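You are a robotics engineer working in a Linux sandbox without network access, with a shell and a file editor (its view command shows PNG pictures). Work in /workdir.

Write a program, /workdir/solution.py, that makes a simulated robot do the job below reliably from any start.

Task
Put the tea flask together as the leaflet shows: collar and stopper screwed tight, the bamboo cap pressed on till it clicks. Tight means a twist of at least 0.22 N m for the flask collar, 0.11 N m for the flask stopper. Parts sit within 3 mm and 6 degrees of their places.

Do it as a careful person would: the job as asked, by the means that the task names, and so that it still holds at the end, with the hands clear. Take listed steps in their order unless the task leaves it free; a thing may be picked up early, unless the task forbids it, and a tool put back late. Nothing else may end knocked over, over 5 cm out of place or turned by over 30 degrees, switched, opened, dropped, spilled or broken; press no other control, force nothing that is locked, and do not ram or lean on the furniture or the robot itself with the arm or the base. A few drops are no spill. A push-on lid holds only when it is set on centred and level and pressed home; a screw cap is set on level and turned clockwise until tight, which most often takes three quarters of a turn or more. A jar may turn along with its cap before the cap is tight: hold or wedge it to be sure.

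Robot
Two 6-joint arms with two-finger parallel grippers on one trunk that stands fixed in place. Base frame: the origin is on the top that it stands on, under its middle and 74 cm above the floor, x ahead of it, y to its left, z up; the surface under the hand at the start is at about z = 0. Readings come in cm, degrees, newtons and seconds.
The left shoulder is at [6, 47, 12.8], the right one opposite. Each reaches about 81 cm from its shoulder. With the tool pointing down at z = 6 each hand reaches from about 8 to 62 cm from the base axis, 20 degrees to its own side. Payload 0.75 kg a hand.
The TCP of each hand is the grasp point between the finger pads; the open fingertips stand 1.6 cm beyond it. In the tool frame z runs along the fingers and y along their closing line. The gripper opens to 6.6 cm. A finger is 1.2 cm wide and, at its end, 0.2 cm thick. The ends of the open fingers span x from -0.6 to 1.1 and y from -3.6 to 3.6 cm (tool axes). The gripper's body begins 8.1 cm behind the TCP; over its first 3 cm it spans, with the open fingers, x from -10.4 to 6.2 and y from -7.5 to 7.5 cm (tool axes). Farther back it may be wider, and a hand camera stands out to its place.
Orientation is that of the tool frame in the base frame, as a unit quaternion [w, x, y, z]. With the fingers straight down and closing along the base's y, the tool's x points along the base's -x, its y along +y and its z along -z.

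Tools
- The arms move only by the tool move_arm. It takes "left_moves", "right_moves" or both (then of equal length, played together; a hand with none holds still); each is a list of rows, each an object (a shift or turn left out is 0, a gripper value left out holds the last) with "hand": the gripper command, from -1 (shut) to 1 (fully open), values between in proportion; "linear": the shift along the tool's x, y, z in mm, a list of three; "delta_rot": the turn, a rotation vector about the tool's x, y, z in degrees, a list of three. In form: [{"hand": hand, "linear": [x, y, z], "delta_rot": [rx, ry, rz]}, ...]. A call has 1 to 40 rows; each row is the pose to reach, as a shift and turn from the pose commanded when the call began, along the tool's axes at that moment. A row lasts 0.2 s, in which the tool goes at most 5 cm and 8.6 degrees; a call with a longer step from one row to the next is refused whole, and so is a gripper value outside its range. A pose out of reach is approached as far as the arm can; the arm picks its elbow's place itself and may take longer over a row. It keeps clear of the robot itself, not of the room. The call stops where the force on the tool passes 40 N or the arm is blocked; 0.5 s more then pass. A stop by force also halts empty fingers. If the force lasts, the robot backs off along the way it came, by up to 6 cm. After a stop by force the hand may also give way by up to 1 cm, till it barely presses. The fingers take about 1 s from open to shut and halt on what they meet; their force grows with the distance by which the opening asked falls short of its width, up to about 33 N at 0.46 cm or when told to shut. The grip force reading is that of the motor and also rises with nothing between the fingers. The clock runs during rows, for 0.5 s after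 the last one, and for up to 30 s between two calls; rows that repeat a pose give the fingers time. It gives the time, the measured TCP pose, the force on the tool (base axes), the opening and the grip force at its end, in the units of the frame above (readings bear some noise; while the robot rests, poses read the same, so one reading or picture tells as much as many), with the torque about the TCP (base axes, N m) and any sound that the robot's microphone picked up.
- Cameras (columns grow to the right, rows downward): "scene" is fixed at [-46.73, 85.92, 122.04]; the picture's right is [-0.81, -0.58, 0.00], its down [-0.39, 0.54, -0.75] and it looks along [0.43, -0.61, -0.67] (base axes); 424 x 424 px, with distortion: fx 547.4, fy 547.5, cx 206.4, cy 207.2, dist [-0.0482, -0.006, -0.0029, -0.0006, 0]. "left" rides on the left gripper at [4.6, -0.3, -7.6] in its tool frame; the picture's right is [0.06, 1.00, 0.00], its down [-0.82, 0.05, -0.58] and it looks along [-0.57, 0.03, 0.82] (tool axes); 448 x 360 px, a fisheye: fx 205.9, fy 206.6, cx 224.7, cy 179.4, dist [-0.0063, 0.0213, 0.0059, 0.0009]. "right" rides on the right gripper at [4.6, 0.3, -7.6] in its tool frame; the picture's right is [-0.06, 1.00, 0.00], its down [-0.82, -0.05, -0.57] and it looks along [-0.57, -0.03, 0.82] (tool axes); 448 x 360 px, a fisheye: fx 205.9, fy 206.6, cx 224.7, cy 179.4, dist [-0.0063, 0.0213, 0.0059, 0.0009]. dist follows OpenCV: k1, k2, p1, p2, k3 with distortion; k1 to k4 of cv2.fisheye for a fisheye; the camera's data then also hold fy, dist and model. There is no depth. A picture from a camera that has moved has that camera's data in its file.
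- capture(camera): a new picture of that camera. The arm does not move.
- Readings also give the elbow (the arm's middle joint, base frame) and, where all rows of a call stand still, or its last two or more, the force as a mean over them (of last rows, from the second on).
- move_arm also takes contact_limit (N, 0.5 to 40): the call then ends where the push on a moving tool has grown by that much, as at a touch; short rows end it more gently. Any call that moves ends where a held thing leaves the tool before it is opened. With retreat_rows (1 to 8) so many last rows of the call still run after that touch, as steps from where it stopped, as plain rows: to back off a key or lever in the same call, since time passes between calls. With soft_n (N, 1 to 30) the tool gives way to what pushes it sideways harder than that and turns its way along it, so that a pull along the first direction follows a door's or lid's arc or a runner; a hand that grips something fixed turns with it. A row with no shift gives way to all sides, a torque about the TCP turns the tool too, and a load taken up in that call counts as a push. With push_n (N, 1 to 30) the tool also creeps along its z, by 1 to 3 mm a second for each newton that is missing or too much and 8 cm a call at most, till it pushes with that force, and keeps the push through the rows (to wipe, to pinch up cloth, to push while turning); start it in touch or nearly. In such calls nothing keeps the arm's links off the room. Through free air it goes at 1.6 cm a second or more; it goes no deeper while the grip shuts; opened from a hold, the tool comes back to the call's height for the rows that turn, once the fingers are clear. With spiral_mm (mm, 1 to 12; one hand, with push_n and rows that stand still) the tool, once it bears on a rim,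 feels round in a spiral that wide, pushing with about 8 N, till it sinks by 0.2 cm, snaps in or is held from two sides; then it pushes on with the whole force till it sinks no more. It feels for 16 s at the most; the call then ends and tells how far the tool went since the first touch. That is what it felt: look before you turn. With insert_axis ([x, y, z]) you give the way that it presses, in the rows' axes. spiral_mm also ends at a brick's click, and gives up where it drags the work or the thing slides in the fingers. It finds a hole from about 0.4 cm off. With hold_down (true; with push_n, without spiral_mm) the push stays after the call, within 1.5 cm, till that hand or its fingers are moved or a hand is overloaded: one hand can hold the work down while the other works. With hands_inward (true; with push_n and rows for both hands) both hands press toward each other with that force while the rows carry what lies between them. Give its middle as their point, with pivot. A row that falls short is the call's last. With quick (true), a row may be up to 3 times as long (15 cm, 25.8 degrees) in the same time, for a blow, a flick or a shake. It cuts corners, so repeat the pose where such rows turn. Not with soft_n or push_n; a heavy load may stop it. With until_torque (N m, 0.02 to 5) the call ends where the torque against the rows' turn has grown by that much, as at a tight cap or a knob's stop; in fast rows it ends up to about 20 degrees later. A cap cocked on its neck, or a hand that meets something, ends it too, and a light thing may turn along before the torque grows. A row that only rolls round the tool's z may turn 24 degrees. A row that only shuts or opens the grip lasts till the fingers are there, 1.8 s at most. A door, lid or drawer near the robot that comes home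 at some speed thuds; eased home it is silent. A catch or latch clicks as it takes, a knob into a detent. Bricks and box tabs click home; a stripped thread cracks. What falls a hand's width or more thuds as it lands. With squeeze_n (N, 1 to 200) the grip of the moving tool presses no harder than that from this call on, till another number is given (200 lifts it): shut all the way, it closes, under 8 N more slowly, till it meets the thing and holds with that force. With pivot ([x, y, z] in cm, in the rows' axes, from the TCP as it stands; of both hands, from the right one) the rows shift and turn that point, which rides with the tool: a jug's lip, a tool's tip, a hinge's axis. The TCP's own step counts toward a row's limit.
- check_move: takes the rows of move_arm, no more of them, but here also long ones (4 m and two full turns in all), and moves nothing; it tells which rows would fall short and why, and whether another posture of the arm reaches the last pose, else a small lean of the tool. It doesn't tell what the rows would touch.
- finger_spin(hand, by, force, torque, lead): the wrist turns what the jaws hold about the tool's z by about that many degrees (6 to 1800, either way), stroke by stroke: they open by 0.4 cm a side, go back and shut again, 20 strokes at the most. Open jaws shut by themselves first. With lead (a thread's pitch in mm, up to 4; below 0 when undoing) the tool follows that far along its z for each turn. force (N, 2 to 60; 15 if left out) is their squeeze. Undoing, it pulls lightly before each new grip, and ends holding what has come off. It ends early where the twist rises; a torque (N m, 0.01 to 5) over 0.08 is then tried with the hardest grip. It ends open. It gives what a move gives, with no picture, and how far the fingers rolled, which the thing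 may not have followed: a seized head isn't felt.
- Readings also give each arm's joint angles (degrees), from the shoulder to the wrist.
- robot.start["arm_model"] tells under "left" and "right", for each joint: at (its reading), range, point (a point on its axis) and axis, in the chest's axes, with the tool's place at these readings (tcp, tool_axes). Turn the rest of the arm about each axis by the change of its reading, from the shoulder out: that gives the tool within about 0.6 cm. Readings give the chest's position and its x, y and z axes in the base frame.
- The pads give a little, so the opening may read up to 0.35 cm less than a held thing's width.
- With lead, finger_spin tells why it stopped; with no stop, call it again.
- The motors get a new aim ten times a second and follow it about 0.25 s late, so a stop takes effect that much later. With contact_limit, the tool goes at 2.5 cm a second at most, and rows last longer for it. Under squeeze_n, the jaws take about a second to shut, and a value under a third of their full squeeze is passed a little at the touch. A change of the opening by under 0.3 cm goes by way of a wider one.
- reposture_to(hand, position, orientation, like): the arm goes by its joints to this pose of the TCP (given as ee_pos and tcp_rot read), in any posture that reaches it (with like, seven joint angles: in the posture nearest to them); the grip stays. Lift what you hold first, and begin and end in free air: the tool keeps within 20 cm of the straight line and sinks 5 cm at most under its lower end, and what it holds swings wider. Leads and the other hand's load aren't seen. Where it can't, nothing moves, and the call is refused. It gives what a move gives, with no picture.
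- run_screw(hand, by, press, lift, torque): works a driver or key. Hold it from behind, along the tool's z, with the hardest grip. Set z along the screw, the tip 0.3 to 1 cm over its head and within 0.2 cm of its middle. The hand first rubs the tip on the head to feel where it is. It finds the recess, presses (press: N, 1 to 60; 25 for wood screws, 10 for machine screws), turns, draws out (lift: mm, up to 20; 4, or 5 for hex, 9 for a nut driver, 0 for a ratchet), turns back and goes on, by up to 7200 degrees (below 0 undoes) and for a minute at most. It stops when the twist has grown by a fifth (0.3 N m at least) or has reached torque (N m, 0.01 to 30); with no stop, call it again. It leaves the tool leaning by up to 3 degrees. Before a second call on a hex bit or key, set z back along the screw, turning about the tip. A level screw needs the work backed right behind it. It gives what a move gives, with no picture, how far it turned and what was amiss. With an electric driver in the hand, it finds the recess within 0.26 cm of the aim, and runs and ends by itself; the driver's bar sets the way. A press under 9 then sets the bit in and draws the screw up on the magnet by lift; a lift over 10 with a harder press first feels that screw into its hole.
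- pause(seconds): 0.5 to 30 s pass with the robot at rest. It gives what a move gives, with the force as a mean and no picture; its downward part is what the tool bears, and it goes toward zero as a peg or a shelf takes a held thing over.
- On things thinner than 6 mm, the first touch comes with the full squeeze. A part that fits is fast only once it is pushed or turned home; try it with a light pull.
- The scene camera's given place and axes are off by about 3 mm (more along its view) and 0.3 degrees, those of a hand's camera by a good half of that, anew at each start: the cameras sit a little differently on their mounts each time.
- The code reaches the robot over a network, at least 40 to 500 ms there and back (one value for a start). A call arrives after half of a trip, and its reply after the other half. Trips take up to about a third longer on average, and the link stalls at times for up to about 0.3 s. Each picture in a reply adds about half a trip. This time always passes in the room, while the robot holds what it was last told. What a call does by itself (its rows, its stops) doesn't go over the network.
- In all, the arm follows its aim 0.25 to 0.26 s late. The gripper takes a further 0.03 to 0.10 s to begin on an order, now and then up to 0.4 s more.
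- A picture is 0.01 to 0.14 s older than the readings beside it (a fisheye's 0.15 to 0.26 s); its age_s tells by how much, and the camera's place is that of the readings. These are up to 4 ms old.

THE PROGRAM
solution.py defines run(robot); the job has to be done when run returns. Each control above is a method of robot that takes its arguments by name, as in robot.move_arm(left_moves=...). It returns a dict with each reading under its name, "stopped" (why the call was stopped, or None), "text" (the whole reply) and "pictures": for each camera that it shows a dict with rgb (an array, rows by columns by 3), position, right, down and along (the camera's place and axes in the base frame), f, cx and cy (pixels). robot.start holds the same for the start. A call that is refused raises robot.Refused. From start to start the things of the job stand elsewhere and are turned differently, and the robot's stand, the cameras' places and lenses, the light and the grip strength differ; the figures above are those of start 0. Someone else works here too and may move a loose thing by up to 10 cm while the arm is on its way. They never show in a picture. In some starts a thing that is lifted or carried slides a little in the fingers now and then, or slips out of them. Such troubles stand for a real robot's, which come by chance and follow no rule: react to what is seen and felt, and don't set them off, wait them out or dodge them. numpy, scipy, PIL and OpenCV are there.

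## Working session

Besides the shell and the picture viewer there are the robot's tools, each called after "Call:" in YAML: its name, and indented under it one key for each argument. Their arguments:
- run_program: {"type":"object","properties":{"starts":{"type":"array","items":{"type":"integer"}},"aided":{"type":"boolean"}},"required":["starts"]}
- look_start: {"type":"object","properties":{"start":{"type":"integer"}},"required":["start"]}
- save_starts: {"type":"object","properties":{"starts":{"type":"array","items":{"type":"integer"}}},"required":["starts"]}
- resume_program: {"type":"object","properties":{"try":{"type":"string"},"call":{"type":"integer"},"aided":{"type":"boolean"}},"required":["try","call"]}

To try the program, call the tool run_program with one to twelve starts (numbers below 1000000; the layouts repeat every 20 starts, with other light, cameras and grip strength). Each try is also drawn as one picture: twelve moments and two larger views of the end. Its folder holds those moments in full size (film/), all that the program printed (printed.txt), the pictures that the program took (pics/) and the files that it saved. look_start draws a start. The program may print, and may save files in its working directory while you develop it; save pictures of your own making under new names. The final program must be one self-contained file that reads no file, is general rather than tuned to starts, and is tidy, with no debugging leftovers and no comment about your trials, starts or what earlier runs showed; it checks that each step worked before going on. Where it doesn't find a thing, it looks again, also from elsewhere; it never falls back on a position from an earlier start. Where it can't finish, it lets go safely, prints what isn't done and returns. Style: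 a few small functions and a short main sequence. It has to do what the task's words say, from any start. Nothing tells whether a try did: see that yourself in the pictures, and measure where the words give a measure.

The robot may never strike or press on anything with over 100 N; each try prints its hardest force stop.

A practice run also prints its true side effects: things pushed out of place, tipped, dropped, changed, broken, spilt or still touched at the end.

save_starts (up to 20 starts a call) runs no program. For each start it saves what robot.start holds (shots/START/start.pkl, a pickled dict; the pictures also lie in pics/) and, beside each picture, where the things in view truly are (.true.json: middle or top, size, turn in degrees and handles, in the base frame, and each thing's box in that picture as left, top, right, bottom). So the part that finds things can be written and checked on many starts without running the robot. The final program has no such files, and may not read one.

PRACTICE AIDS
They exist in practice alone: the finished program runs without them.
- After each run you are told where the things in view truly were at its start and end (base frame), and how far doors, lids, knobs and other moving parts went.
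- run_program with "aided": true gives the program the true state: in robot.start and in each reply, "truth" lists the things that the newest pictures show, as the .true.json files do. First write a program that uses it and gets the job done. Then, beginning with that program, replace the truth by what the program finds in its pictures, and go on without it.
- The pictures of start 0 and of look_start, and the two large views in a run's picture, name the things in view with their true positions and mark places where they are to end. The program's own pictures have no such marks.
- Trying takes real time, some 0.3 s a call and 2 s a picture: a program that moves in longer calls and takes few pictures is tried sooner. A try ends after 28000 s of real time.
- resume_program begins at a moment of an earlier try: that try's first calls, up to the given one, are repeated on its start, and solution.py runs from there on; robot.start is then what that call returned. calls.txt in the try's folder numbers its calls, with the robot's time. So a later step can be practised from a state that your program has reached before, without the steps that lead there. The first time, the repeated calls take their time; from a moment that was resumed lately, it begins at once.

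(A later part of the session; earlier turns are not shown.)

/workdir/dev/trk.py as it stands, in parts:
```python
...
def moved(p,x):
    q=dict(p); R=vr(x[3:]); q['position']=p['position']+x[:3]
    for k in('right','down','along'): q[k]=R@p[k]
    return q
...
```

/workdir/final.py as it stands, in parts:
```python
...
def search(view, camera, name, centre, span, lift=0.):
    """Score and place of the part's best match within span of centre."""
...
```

Call:
run_program:
  starts: [0,1,2,3,5,9,10,13,16,19]
  aided: true

```text
start 0: the program ran to its end; ended at 1075 s after 594 calls; force stops 0; side effects: none; picture: runs/027_start0/film.png
truly, at the start (base frame, cm): glass flask middle [21.0, 9.6, 6.0], turned 135.0 degrees; grip sleeve middle [17.0, -2.9, 2.8], turned 36.0 degrees; leaf basket middle [27.7, -7.0, 2.7], turned 118.0 degrees; flask collar middle [38.7, 8.4, 1.5], turned -30.0 degrees; flask stopper middle [32.6, -18.0, 1.2], turned 54.0 degrees; bamboo flask cap middle [14.5, -17.3, 1.7], turned -179.0 degrees; tea flask leaflet middle [48.2, -22.8, 13.3], turned -94.0 degrees; dark wedge middle [31.2, 26.0, 1.9], turned -100.0 degrees; press block middle [23.0, 32.0, 3.1], turned -96.0 degrees; long mould wall middle [40.0, 30.5, 3.6], turned -93.0 degrees; short mould wall middle [32.0, 35.0, 1.8], turned -10.0 degrees
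truly, at the end (base frame, cm): glass flask middle [13.4, 3.2, 6.0], turned 126.0 degrees; grip sleeve middle [13.4, 3.2, 3.8], turned -149.0 degrees; leaf basket middle [13.4, 3.1, 9.5], turned -140.0 degrees; flask collar middle [13.4, 3.2, 12.2], turned -66.0 degrees; flask stopper middle [13.4, 3.2, 13.9], turned -96.0 degrees; bamboo flask cap middle [13.4, 3.2, 14.2], turned -129.0 degrees; press block middle [23.0, 32.0, 3.1], turned -96.0 degrees; dark wedge middle [31.2, 26.0, 1.9], turned -100.0 degrees; short mould wall middle [32.0, 35.0, 1.8], turned -10.0 degrees; long mould wall middle [40.0, 30.5, 3.6], turned -93.0 degrees; tea flask leaflet middle [48.2, -22.8, 13.3], turned -94.0 degrees; iron mould bed middle [31.0, 51.0, 1.9], turned -90.0 degrees
after sleeve [24.  1.] -> [19.  7.]
Mounting the basket: the basket is stuck 3.5 cm above its seat
after stopper [18.  3.] -> [12. 10.]
Mounting the cap: the flask was moved
real 947

start 1: the program ran to its end; ended at 865 s after 554 calls; force stops 0; side effects: none; picture: runs/027_start1/film.png
truly, at the start (base frame, cm): glass flask middle [19.3, -14.1, 6.0], turned -177.0 degrees; grip sleeve middle [24.1, -4.1, 2.8], turned 118.0 degrees; leaf basket middle [31.7, -27.6, 2.7], turned 70.0 degrees; flask collar middle [13.1, 16.9, 1.5], turned -177.0 degrees; flask stopper middle [15.5, -6.0, 1.2], turned 22.0 degrees; bamboo flask cap middle [33.3, 13.0, 1.7], turned 157.0 degrees; long mould wall middle [40.0, 50.5, 3.6], turned -93.0 degrees; dark wedge middle [31.2, 46.0, 1.9], turned -100.0 degrees; short mould wall middle [32.0, 55.0, 1.8], turned -10.0 degrees; press block middle [23.0, 52.0, 3.1], turned -96.0 degrees; brick mould leaflet middle [59.4, 71.0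, 13.3], turned -90.0 degrees; iron mould bed middle [31.0, 71.0, 1.9], turned -90.0 degrees; steel lock bar middle [42.5, 73.0, 0.5], turned -2.0 degrees
truly, at the end (base frame, cm): glass flask middle [17.7, 2.7, 6.0], turned -173.0 degrees; grip sleeve middle [17.7, 2.7, 3.8], turned -158.0 degrees; flask collar middle [17.7, 2.7, 12.2], turned 174.0 degrees; bamboo flask cap middle [17.7, 2.7, 14.2], turned 134.0 degrees; dark wedge middle [31.2, 46.0, 1.9], turned -100.0 degrees; press block middle [23.0, 52.0, 3.1], turned -96.0 degrees; short mould wall middle [32.0, 55.0, 1.8], turned -10.0 degrees; long mould wall middle [40.0, 50.5, 3.6], turned -93.0 degrees
after sleeve [20.  3.] -> [18.  9.]
Mounting the basket: the flask was moved
after basket [19.  3.] -> [20.  8.]
Mounting the collar: the flask was moved
real 809

start 2: the program ran to its end; ended at 1030 s after 593 calls; force stops 0; side effects: none; picture: runs/027_start2/film.png
truly, at the start (base frame, cm): glass flask middle [23.8, 8.4, 6.0], turned 57.0 degrees; grip sleeve middle [7.0, 15.4, 2.8], turned 31.0 degrees; leaf basket middle [35.6, -3.9, 2.7], turned -149.0 degrees; flask collar middle [40.0, 22.9, 1.5], turned -157.0 degrees; flask stopper middle [23.1, -17.1, 1.2], turned -137.0 degrees; bamboo flask cap middle [26.2, -4.1, 1.7], turned 166.0 degrees; tea flask leaflet middle [56.0, -6.2, 13.3], turned -94.0 degrees; dark wedge middle [31.2, 46.0, 1.9], turned -100.0 degrees
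truly, at the end (base frame, cm): glass flask middle [19.7, 2.6, 6.0], turned 50.0 degrees; grip sleeve middle [19.7, 2.6, 3.8], turned 49.0 degrees; leaf basket middle [19.7, 2.6, 9.5], turned 48.0 degrees; flask collar middle [19.7, 2.6, 12.2], turned 155.0 degrees; flask stopper middle [19.7, 2.6, 13.9], turned 102.0 degrees; bamboo flask cap middle [19.7, 2.6, 14.2], turned -137.0 degrees; press block middle [23.0, 52.0, 3.1], turned -96.0 degrees; long mould wall middle [40.0, 50.5, 3.6], turned -93.0 degrees
after sleeve [18.  3.] -> [14.  8.]
Mounting the basket: the flask was moved
after collar [19.  3.] -> [12.  9.]
Mounting the stopper: the flask was moved
real 947

start 3: the program ran to its end; ended at 933 s after 570 calls; force stops 0; side effects: none; picture: runs/027_start3/film.png
truly, at the start (base frame, cm): glass flask middle [28.4, -5.4, 6.0], turned 42.0 degrees; grip sleeve middle [36.8, 26.7, 2.8], turned -46.0 degrees; leaf basket middle [29.2, -26.5, 2.7], turned -71.0 degrees; flask collar middle [20.6, 11.2, 1.5], turned -91.0 degrees; flask stopper middle [38.0, -3.6, 1.2], turned 161.0 degrees; bamboo flask cap middle [24.0, 20.7, 1.7], turned -14.0 degrees; tea flask leaflet middle [52.1, -6.8, 13.3], turned -89.0 degrees
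truly, at the end (base frame, cm): glass flask middle [29.4, 0.5, 6.0], turned 39.0 degrees; grip sleeve middle [29.4, 0.5, 3.8], turned -87.0 degrees; leaf basket middle [29.3, 0.5, 9.5], turned -46.0 degrees; flask collar middle [29.4, 0.5, 12.2], turned -60.0 degrees; bamboo flask cap middle [29.4, 0.5, 14.2], turned -40.0 degrees; dark wedge middle [31.2, 46.0, 1.9], turned -100.0 degrees; press block middle [23.0, 52.0, 3.1], turned -96.0 degrees; short mould wall middle [32.0, 55.0, 1.8], turned -10.0 degrees; long mould wall middle [40.0, 50.5, 3.6], turned -93.0 degrees
after sleeve [26.  0.] -> [21.  4.]
Mounting the collar: the collar was moved
after stopper [21.  1.] -> [28.  6.]
Mounting the cap: the flask was moved
real 827

start 5: the program ran to its end; ended at 842 s after 521 calls; force stops 0; side effects: none; picture: runs/027_start5/film.png
truly, at the start (base frame, cm): glass flask middle [11.3, -10.9, 6.0], turned 118.0 degrees; grip sleeve middle [4.0, 13.5, 2.8], turned 136.0 degrees; leaf basket middle [16.6, 22.5, 2.7], turned 48.0 degrees; flask collar middle [22.1, 16.1, 1.5], turned -125.0 degrees; flask stopper middle [31.4, 17.9, 1.2], turned 148.0 degrees; bamboo flask cap middle [14.3, 9.8, 1.7], turned 173.0 degrees; tea flask leaflet middle [42.5, -3.1, 13.3], turned -126.0 degrees
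truly, at the end (base frame, cm): glass flask middle [18.6, 1.1, 6.0], turned 111.0 degrees; grip sleeve middle [18.6, 1.2, 3.8], turned 153.0 degrees; leaf basket middle [18.6, 1.1, 9.5], turned 22.0 degrees; flask collar middle [18.6, 1.1, 12.2], turned -118.0 degrees; bamboo flask cap middle [18.6, 1.1, 14.2], turned -179.0 degrees; tea flask leaflet middle [42.5, -3.1, 13.3], turned -126.0 degrees
after sleeve [18. -3.] -> [15.  2.]
Mounting the basket: the basket is not where it was
after basket [15.  2.] -> [16. -3.]
real 827

start 9: the program ran to its end; ended at 981 s after 601 calls; force stops 0; side effects: none; picture: runs/027_start9/film.png
truly, at the start (base frame, cm): glass flask middle [7.8, -14.6, 6.0], turned 47.0 degrees; grip sleeve middle [20.5, -9.6, 2.8], turned -49.0 degrees; leaf basket middle [34.1, -6.6, 2.7], turned 1.0 degrees; flask collar middle [18.1, 12.4, 1.5], turned 82.0 degrees; flask stopper middle [19.6, 1.5, 1.2], turned 58.0 degrees; bamboo flask cap middle [32.8, 13.5, 1.7], turned -1.0 degrees; long mould wall middle [40.0, 50.5, 3.6], turned -93.0 degrees; dark wedge middle [31.2, 46.0, 1.9], turned -100.0 degrees; short mould wall middle [32.0, 55.0, 1.8], turned -10.0 degrees; press block middle [23.0, 52.0, 3.1], turned -96.0 degrees; brick mould leaflet middle [59.4, 71.0, 13.3], turned -90.0 degrees; iron mould bed middle [31.0, 71.0, 1.9], turned -90.0 degrees; steel lock bar middle [42.5, 73.0, 0.5], turned -2.0 degrees; tea flask leaflet middle [56.8, 10.1, 13.3], turned -84.0 degrees
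truly, at the end (base frame, cm): glass flask middle [28.4, 3.2, 6.0], turned 31.0 degrees; grip sleeve middle [28.3, 3.1, 3.8], turned -103.0 degrees; leaf basket middle [28.3, 3.2, 9.5], turned 76.0 degrees; flask collar middle [28.4, 3.2, 12.2], turned 64.0 degrees; bamboo flask cap middle [28.4, 3.2, 14.2], turned 43.0 degrees; dark wedge middle [31.2, 46.0, 1.9], turned -100.0 degrees; press block middle [23.0, 52.0, 3.1], turned -96.0 degrees; short mould wall middle [32.0, 55.0, 1.8], turned -10.0 degrees; long mould wall middle [40.0, 50.5, 3.6], turned -93.0 degrees
Mounting the sleeve: the flask left the fingers
Mounting the sleeve: the flask left the fingers
after basket [28.  0.] -> [33.  3.]
Mounting the collar: the flask was moved
after stopper [33.  3.] -> [29.  3.]
Mounting the cap: the flask was moved
real 917

start 10: the program ran to its end; ended at 901 s after 588 calls; force stops 0; side effects: none; picture: runs/027_start10/film.png
truly, at the start (base frame, cm): glass flask middle [29.3, 0.5, 6.0], turned 32.0 degrees; grip sleeve middle [17.1, 8.2, 2.8], turned 139.0 degrees; leaf basket middle [20.3, -16.7, 2.7], turned -45.0 degrees; flask collar middle [16.3, -2.7, 1.5], turned -100.0 degrees; flask stopper middle [38.3, -11.1, 1.2], turned -83.0 degrees; bamboo flask cap middle [29.2, -14.4, 1.7], turned -27.0 degrees; tea flask leaflet middle [53.9, -5.9, 13.3], turned -91.0 degrees
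truly, at the end (base frame, cm): glass flask middle [18.8, 0.8, 6.0], turned 41.0 degrees; grip sleeve middle [18.8, 0.7, 3.8], turned 159.0 degrees; leaf basket middle [18.9, 0.8, 9.5], turned -42.0 degrees; flask collar middle [18.8, 0.8, 12.2], turned -127.0 degrees; bamboo flask cap middle [18.8, 0.8, 14.2], turned -2.0 degrees; dark wedge middle [31.2, 46.0, 1.9], turned -100.0 degrees; press block middle [23.0, 52.0, 3.1], turned -96.0 degrees; short mould wall middle [32.0, 55.0, 1.8], turned -10.0 degrees; long mould wall middle [40.0, 50.5, 3.6], turned -93.0 degrees
Mounting the basket: the basket was moved
after basket [28. -2.] -> [25.  2.]
Mounting the collar: the flask was moved
after collar [26. -0.] -> [19.  1.]
Mounting the stopper: the flask was moved
real 830

start 13: the program ran to its end; ended at 838 s after 560 calls; force stops 0; side effects: none; picture: runs/027_start13/film.png
truly, at the start (base frame, cm): glass flask middle [17.3, 15.8, 6.0], turned 47.0 degrees; grip sleeve middle [18.9, -7.8, 2.8], turned -17.0 degrees; leaf basket middle [22.0, 1.9, 2.7], turned -163.0 degrees; flask collar middle [29.7, 2.5, 1.5], turned -83.0 degrees; flask stopper middle [32.3, -17.4, 1.2], turned 65.0 degrees; bamboo flask cap middle [28.1, 12.2, 1.7], turned 107.0 degrees; dark wedge middle [26.2, 51.0, 1.9], turned -100.0 degrees; long mould wall middle [35.0, 55.5, 3.6], turned -93.0 degrees; tea flask leaflet middle [51.8, -5.1, 13.3], turned -89.0 degrees; press block middle [18.0, 57.0, 3.1], turned -96.0 degrees; short mould wall middle [27.0, 60.0, 1.8], turned -10.0 degrees
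truly, at the end (base frame, cm): glass flask middle [22.0, 0.8, 6.0], turned 44.0 degrees; grip sleeve middle [22.1, 0.8, 3.8], turned 66.0 degrees; leaf basket middle [22.0, 0.8, 9.5], turned 91.0 degrees; flask collar middle [22.0, 0.8, 12.2], turned -54.0 degrees; bamboo flask cap middle [22.0, 0.8, 14.2], turned 77.0 degrees; dark wedge middle [26.2, 51.0, 1.9], turned -100.0 degrees; press block middle [18.0, 57.0, 3.1], turned -96.0 degrees; long mould wall middle [35.0, 55.5, 3.6], turned -93.0 degrees; short mould wall middle [27.0, 60.0, 1.8], turned -10.0 degrees
Mounting the sleeve: the flask left the fingers
after basket [14.  3.] -> [20.  7.]
after stopper [18.  3.] -> [23.  1.]
Mounting the cap: the flask was moved
real 759

start 16: the program ran to its end; ended at 897 s after 602 calls; force stops 0; side effects: none; picture: runs/027_start16/film.png
truly, at the start (base frame, cm): glass flask middle [35.7, 3.4, 6.0], turned -175.0 degrees; grip sleeve middle [26.5, -11.9, 2.8], turned 128.0 degrees; leaf basket middle [36.9, -4.4, 2.7], turned 67.0 degrees; flask collar middle [17.0, 15.7, 1.5], turned -167.0 degrees; flask stopper middle [14.5, -7.3, 1.2], turned -168.0 degrees; bamboo flask cap middle [32.6, -24.9, 1.7], turned 27.0 degrees; tea flask leaflet middle [57.9, -8.0, 13.3], turned -91.0 degrees; dark wedge middle [31.2, 36.0, 1.9], turned -100.0 degrees; long mould wall middle [40.0, 40.5, 3.6], turned -93.0 degrees; press block middle [23.0, 42.0, 3.1], turned -96.0 degrees; short mould wall middle [32.0, 45.0, 1.8], turned -10.0 degrees
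truly, at the end (base frame, cm): glass flask middle [26.5, 0.5, 6.0], turned 174.0 degrees; grip sleeve middle [26.5, 0.4, 3.8], turned 135.0 degrees; leaf basket middle [26.4, 0.5, 9.5], turned 92.0 degrees; flask collar middle [26.5, 0.5, 12.2], turned -170.0 degrees; flask stopper middle [26.5, 0.5, 13.9], turned -30.0 degrees; bamboo flask cap middle [26.5, 0.5, 14.2], turned 55.0 degrees; press block middle [23.0, 42.0, 3.1], turned -96.0 degrees; dark wedge middle [31.2, 36.0, 1.9], turned -100.0 degrees; short mould wall middle [32.0, 45.0, 1.8], turned -10.0 degrees; long mould wall middle [40.0, 40.5, 3.6], turned -93.0 degrees
after basket [27. -0.] -> [35. -5.]
Mounting the collar: the flask is not where it was
after collar [27.  0.] -> [32.  7.]
Mounting the stopper: the flask is not where it was
real 843

start 19: the program ran to its end; ended at 1044 s after 589 calls; force stops 0; side effects: none; picture: runs/027_start19/film.png
truly, at the start (base frame, cm): glass flask middle [36.2, -0.5, 6.0], turned 79.0 degrees; grip sleeve middle [34.4, 16.1, 2.8], turned -72.0 degrees; leaf basket middle [10.9, 11.5, 2.7], turned 167.0 degrees; flask collar middle [33.8, 27.2, 1.5], turned -125.0 degrees; flask stopper middle [13.0, -21.1, 1.2], turned -116.0 degrees; bamboo flask cap middle [25.5, -11.9, 1.7], turned 167.0 degrees; tea flask leaflet middle [54.7, -1.6, 13.3], turned -87.0 degrees; dark wedge middle [31.1, 46.0, 1.9], turned -100.0 degrees
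truly, at the end (base frame, cm): glass flask middle [22.2, 1.2, 6.0], turned 80.0 degrees; grip sleeve middle [22.3, 1.2, 3.8], turned -102.0 degrees; leaf basket middle [22.2, 1.2, 9.5], turned -103.0 degrees; flask collar middle [22.2, 1.2, 12.2], turned 174.0 degrees; bamboo flask cap middle [22.2, 1.2, 14.2], turned 177.0 degrees; press block middle [23.0, 52.0, 3.1], turned -96.0 degrees; long mould wall middle [40.0, 50.5, 3.6], turned -93.0 degrees
after sleeve [25. -0.] -> [29. -3.]
Mounting the basket: the flask was moved
after collar [27.  0.] -> [25.  4.]
Mounting the stopper: the flask was moved
real 935
```

```bash
cd /workdir/dev; grep -B22 -A3 "stuck" ../runs/027_start0/trace.txt | cut -c1-200; for s in 9 13; do echo == $s; grep -B6 -A1 "left the fingers" ../runs/027_start$s/trace.txt | cut -c1-170; done; python scr.py 027 | sed 's/ 1[56]\.[0-9]*([^)]*)//g'
```

```text
131       learn [ 0.29  1.65  0.3   0.97 -0.03  0.52]
132       learn [ 0.42  1.39  0.18 -0.   -0.15 -0.  ]
133       learn [ 0.14  1.46 -0.44 -0.72  0.24 -0.57]
134       learn [ 0.07  1.56 -0.03 -0.21 -0.01 -0.06]
135       learn [ 0.08  1.68  0.49  0.97 -0.29  0.36]
135   settle r 5 [19.18  6.98 17.96] miss [ 0.08  1.68  0.49  0.97 -0.29  0.36] lag [1.07 2.   0.75]
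136   see r [60, 54, 52] fla[ 0.22 -0.25  0.01] sle[ 0.2  -0.25  0.16]t0.7/0 z1.16 bas[ 0.26 -0.19  0.19]t0.9/1 z12.39
137       learn [-0.2   1.54 -0.2  -0.73  0.08 -0.05]
138       learn [ 0.15  1.72  0.05  0.39 -0.1  -0.04]
139       learn [-0.05  1.49  0.52  0.09  0.    0.  ]
140       learn [ 0.09  1.82 -0.54 -0.38  0.15  0.01]
141       learn [-0.01  1.64 -0.12 -0.27  0.2   0.01]
141   settle r 5 [19.15  6.98 17.98] miss [-0.01  1.64 -0.12 -0.27  0.2   0.01] lag [1.04 2.   0.46]
142   see r [59, 59, 51] fla[ 0.22 -0.24  0.01] sle[ 0.19 -0.23  0.16]t0.6/0 z1.16 bas[ 0.25 -0.18  0.15]t0.6/0 z13.05
143       learn [ 0.    1.76  0.36  0.85 -0.16 -0.03]
144       learn [-0.05  1.66 -0.06  0.19 -0.12 -0.03]
145       learn [-0.2   1.49 -0.42 -0.99  0.18  0.12]
146       learn [ 0.16  1.61  0.19  0.19 -0.1   0.27]
147       learn [ 0.04  1.74  0.07  0.55 -0.06 -0.23]
147   settle r 5 [19.15  6.96 17.94] miss [ 0.04  1.74  0.07  0.55 -0.06 -0.23] lag [0.99 2.   0.59]
148   see r [61, 58, 53] fla[ 0.22 -0.25  0.01] sle[ 0.19 -0.24  0.16]t0.6/0 z1.16 bas[ 0.18 -0.21  0.13]t0.2/0 z12.83
149   lower r 1 [19.14  6.93 14.04] miss [-0.09  1.33 -3.53 -0.32  0.13 -0.31] F [0.7, 4.7, 5.6]
149 TROUBLE in set_on the basket is stuck 3.5 cm above its seat
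151   route [[18.7, 3.6, 17.6], [21.5, 0.3, 17.6], [24.0, -4.0, 17.6]]
153       learn [ 0.14 -0.33  0.3   0.57 -0.3  -0.38]
154       learn [ 0.04  0.43  0.33  0.47 -0.18  0.19]
== 9
24   see r [141, 38] fla[ 0.2  -0.    0.01] sle[ 0.14 -0.03  0.  ]
31   lower r 7 [  8.  -14.6  10. ] miss [ 0.   -0.03  0.08 -0.25 -0.09  0.06] F [1.1, 1.8, 3.8]
32   grip r 5.11 [  8.03 -14.55   9.83]
32 PICK ['flask'] 15 calls t=57
32   route [[8.0, -14.6, 14.8], [15.4, -3.2, 14.8], [28.5, 0.0, 14.8]]
33 !! {'stopped': 'stopped in row 6 (right hand): the held thing left the tool; the commanded pose is now the measured one'}
33 TROUBLE in set_down the flask left the fingers
37 LET_GO [] 4 calls t=66
--
58   see r [141, 34] fla[0.18 0.03 0.  ] sle[ 0.16 -0.06  0.01]
66   lower r 8 [  8.08 -15.17  10.  ] miss [ 0.01 -0.08  0.03 -0.09  0.02 -0.15] F [-0.8, 0.9, 3.9]
67   grip r 5.11 [  8.05 -15.14   9.9 ]
67 PICK ['flask'] 16 calls t=128
67   route [[8.1, -15.1, 14.9], [15.3, -3.6, 14.9], [28.5, 0.0, 14.9]]
68 !! {'stopped': 'stopped in row 5 (right hand): the held thing left the tool; the commanded pose is now the measured one'}
68 TROUBLE in set_down the flask left the fingers
72 LET_GO [] 4 calls t=137
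== 13
24   see l [137, 61] fla[0.99 0.44 0.  ] cap[ 0.98  0.54 -0.  ]
32   lower l 8 [18.29 16.25 10.  ] miss [ 0.   -0.04 -0.04  0.11 -0.07  0.01] F [0.1, 0.4, 3.8]
33   grip l 5.13 [18.28 16.3   9.94]
33 PICK ['flask'] 15 calls t=60
33   route [[18.3, 16.3, 11.9], [15.9, 9.6, 11.9], [13.5, 3.0, 11.9]]
35 !! {'stopped': 'stopped in row 9 (left hand): the held thing left the tool; the commanded pose is now the measured one'}
35 TROUBLE in set_down the flask left the fingers
39 LET_GO [] 4 calls t=71
027_start0 col 323+323+85+6=737 M0.46/0.52  | sto 323+214+6=543 M0.26/0.27
027_start1 col 323+323+88+6=740 M0.56/0.67  | sto 323+221+6=550 M0.26/0.68
027_start10 col 323+323+102+6=754 M0.40/0.55  | sto 323+214+6=543 M0.23/0.28
027_start13 col 323+323+85+6=737 M0.41/0.57  | sto 323+231+9=563 M0.23/0.55
027_start16 col 304+304+123+9=740 M0.42/0.46  | sto 323+231+12=566 M0.26/0.34
027_start19 col 323+323+108+6=760 M0.54/0.56  | sto 323+211+6=540 M0.26/0.26
027_start2 col 323+323+88+6=740 M0.50/0.43  | sto 323+211+10+6=550 M0.21/0.25/0.52
027_start3 col 323+323+88+6=740 M0.43/0.55  | sto 323+215+6=544 M0.23/0.24
027_start5 col 323+323+88+6=740 M0.48/0.40  | sto 323+211+6=540 M0.26/0.27
027_start9 col 323+323+99+6=751 M0.39/0.54  | sto 323+239+6=568 M0.23/0.24
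```

```bash
cd /workdir/dev; python - <<'E'
import glob,re,numpy as np
R=[]
for d in sorted(glob.glob('../runs/01[789]_*')+glob.glob('../runs/02[04567]_*')):
    T=open(d+'/trace.txt').read().split('\n'); moved=set()
    for i,l in enumerate(T):
        m=re.search(r'TROUBLE in pick the (\w+) (was moved|is not)',l)
        if m: moved.add(m[1])
        m=re.search(r"PICK \['(\w+)'\]",l)
        if m:
            g=re.search(r'lower (\w) \d+ \[(.*?)\] miss \[(.*?)\]',T[i-2])
            if not g: continue
            p=np.array(g[2].split(),float); e=np.array(g[3].split(),float)
            s=np.hypot(p[0]-6,abs(p[1])-47) if (g[1]=='l')==(p[1]>0) else np.hypot(p[0]-6,abs(p[1])+47)
            R.append((round(s,1),m[1],m[1] in moved,p[:2].round(0).tolist(),e[:3].tolist(),d[8:]))
R.sort(reverse=True)
for r in R[:6]: print(r)
print('moved');
M=[r for r in R if r[2]]
for r in M[:5]+M[-2:]: print(r)
print(len(M), [r[3] for r in M])
E
grep -h -A0 "TROUBLE" ../runs/01[789]*/trace.txt ../runs/02[0467]*/trace.txt | cut -d' ' -f2- | sed 's/[0-9.]* cm/N/' | sort | uniq -c | sort -rn
```

```text
(np.float64(56.9), 'stopper', False, [39.0, -1.0], [0.06, 0.05, 0.04], '024_start112')
(np.float64(56.8), 'stopper', False, [39.0, -1.0], [0.05, 0.13, 0.01], '026_start212')
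(np.float64(56.8), 'stopper', False, [39.0, -1.0], [0.03, 0.1, 0.28], '018_start12')
(np.float64(56.6), 'basket', False, [39.0, 1.0], [0.01, -0.04, 0.13], '024_start117')
(np.float64(56.5), 'basket', False, [39.0, 1.0], [0.07, -0.05, 0.13], '018_start17')
(np.float64(55.7), 'flask', False, [37.0, -0.0], [0.11, 0.03, 0.27], '019_start39')
moved
(np.float64(54.2), 'stopper', True, [40.0, -5.0], [0.03, 0.03, -0.01], '020_start110')
(np.float64(52.6), 'collar', True, [36.0, 4.0], [0.07, -0.01, -0.08], '020_start100')
(np.float64(50.9), 'basket', True, [42.0, -11.0], [0.05, 0.08, 0.22], '019_start34')
(np.float64(47.9), 'collar', True, [40.0, 14.0], [0.14, 0.04, -0.08], '020_start108')
(np.float64(47.5), 'collar', True, [48.0, 24.0], [0.04, -0.13, 0.07], '020_start104')
(np.float64(25.1), 'sleeve', True, [7.0, 22.0], [0.03, 0.04, 0.05], '026_start205')
(np.float64(23.6), 'basket', True, [14.0, -25.0], [0.04, 0.04, 0.11], '027_start10')
31 [[40.0, -5.0], [36.0, 4.0], [42.0, -11.0], [40.0, 14.0], [48.0, 24.0], [14.0, -4.0], [11.0, -5.0], [32.0, 14.0], [12.0, -7.0], [13.0, 9.0], [33.0, 20.0], [11.0, -9.0], [38.0, -28.0], [20.0, 14.0], [21.0, 14.0], [20.0, 14.0], [20.0, 14.0], [28.0, 20.0], [37.0, -36.0], [17.0, 16.0], [13.0, -16.0], [17.0, 18.0], [19.0, 20.0], [10.0, 19.0], [24.0, 25.0], [12.0, 20.0], [8.0, -20.0], [25.0, -29.0], [23.0, -27.0], [7.0, 22.0], [14.0, -25.0]]
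     82 --
     18 TROUBLE in set_on the flask is not where it was
     13 TROUBLE in set_on the flask was moved
      8 TROUBLE in hold the flask is not in front of the holding hand
      7 TROUBLE in pick the sleeve was moved
      7 TROUBLE in pick the collar was moved
      4 TROUBLE in survey the collar is nowhere to be seen standing upright
      4 TROUBLE in set_down the flask left the fingers
      4 TROUBLE in pick the basket was moved
      3 TROUBLE in pick the stopper was moved
      3 TROUBLE in pick the basket is not where it was
      2 TROUBLE in set_on the cap left the fingers
      2 TROUBLE in pick the collar is not where it was
      1 TROUBLE in settle the flask left the fingers
      1 TROUBLE in settle the collar left the fingers
      1 TROUBLE in set_on the sleeve is stuck N above its seat
      1 TROUBLE in set_on the collar left the fingers
      1 TROUBLE in set_on the collar is stuck N above its seat
      1 TROUBLE in set_on the basket is stuck N above its seat
      1 TROUBLE in pick the stopper is not where it was
      1 TROUBLE in pick the cap is not where it was
```

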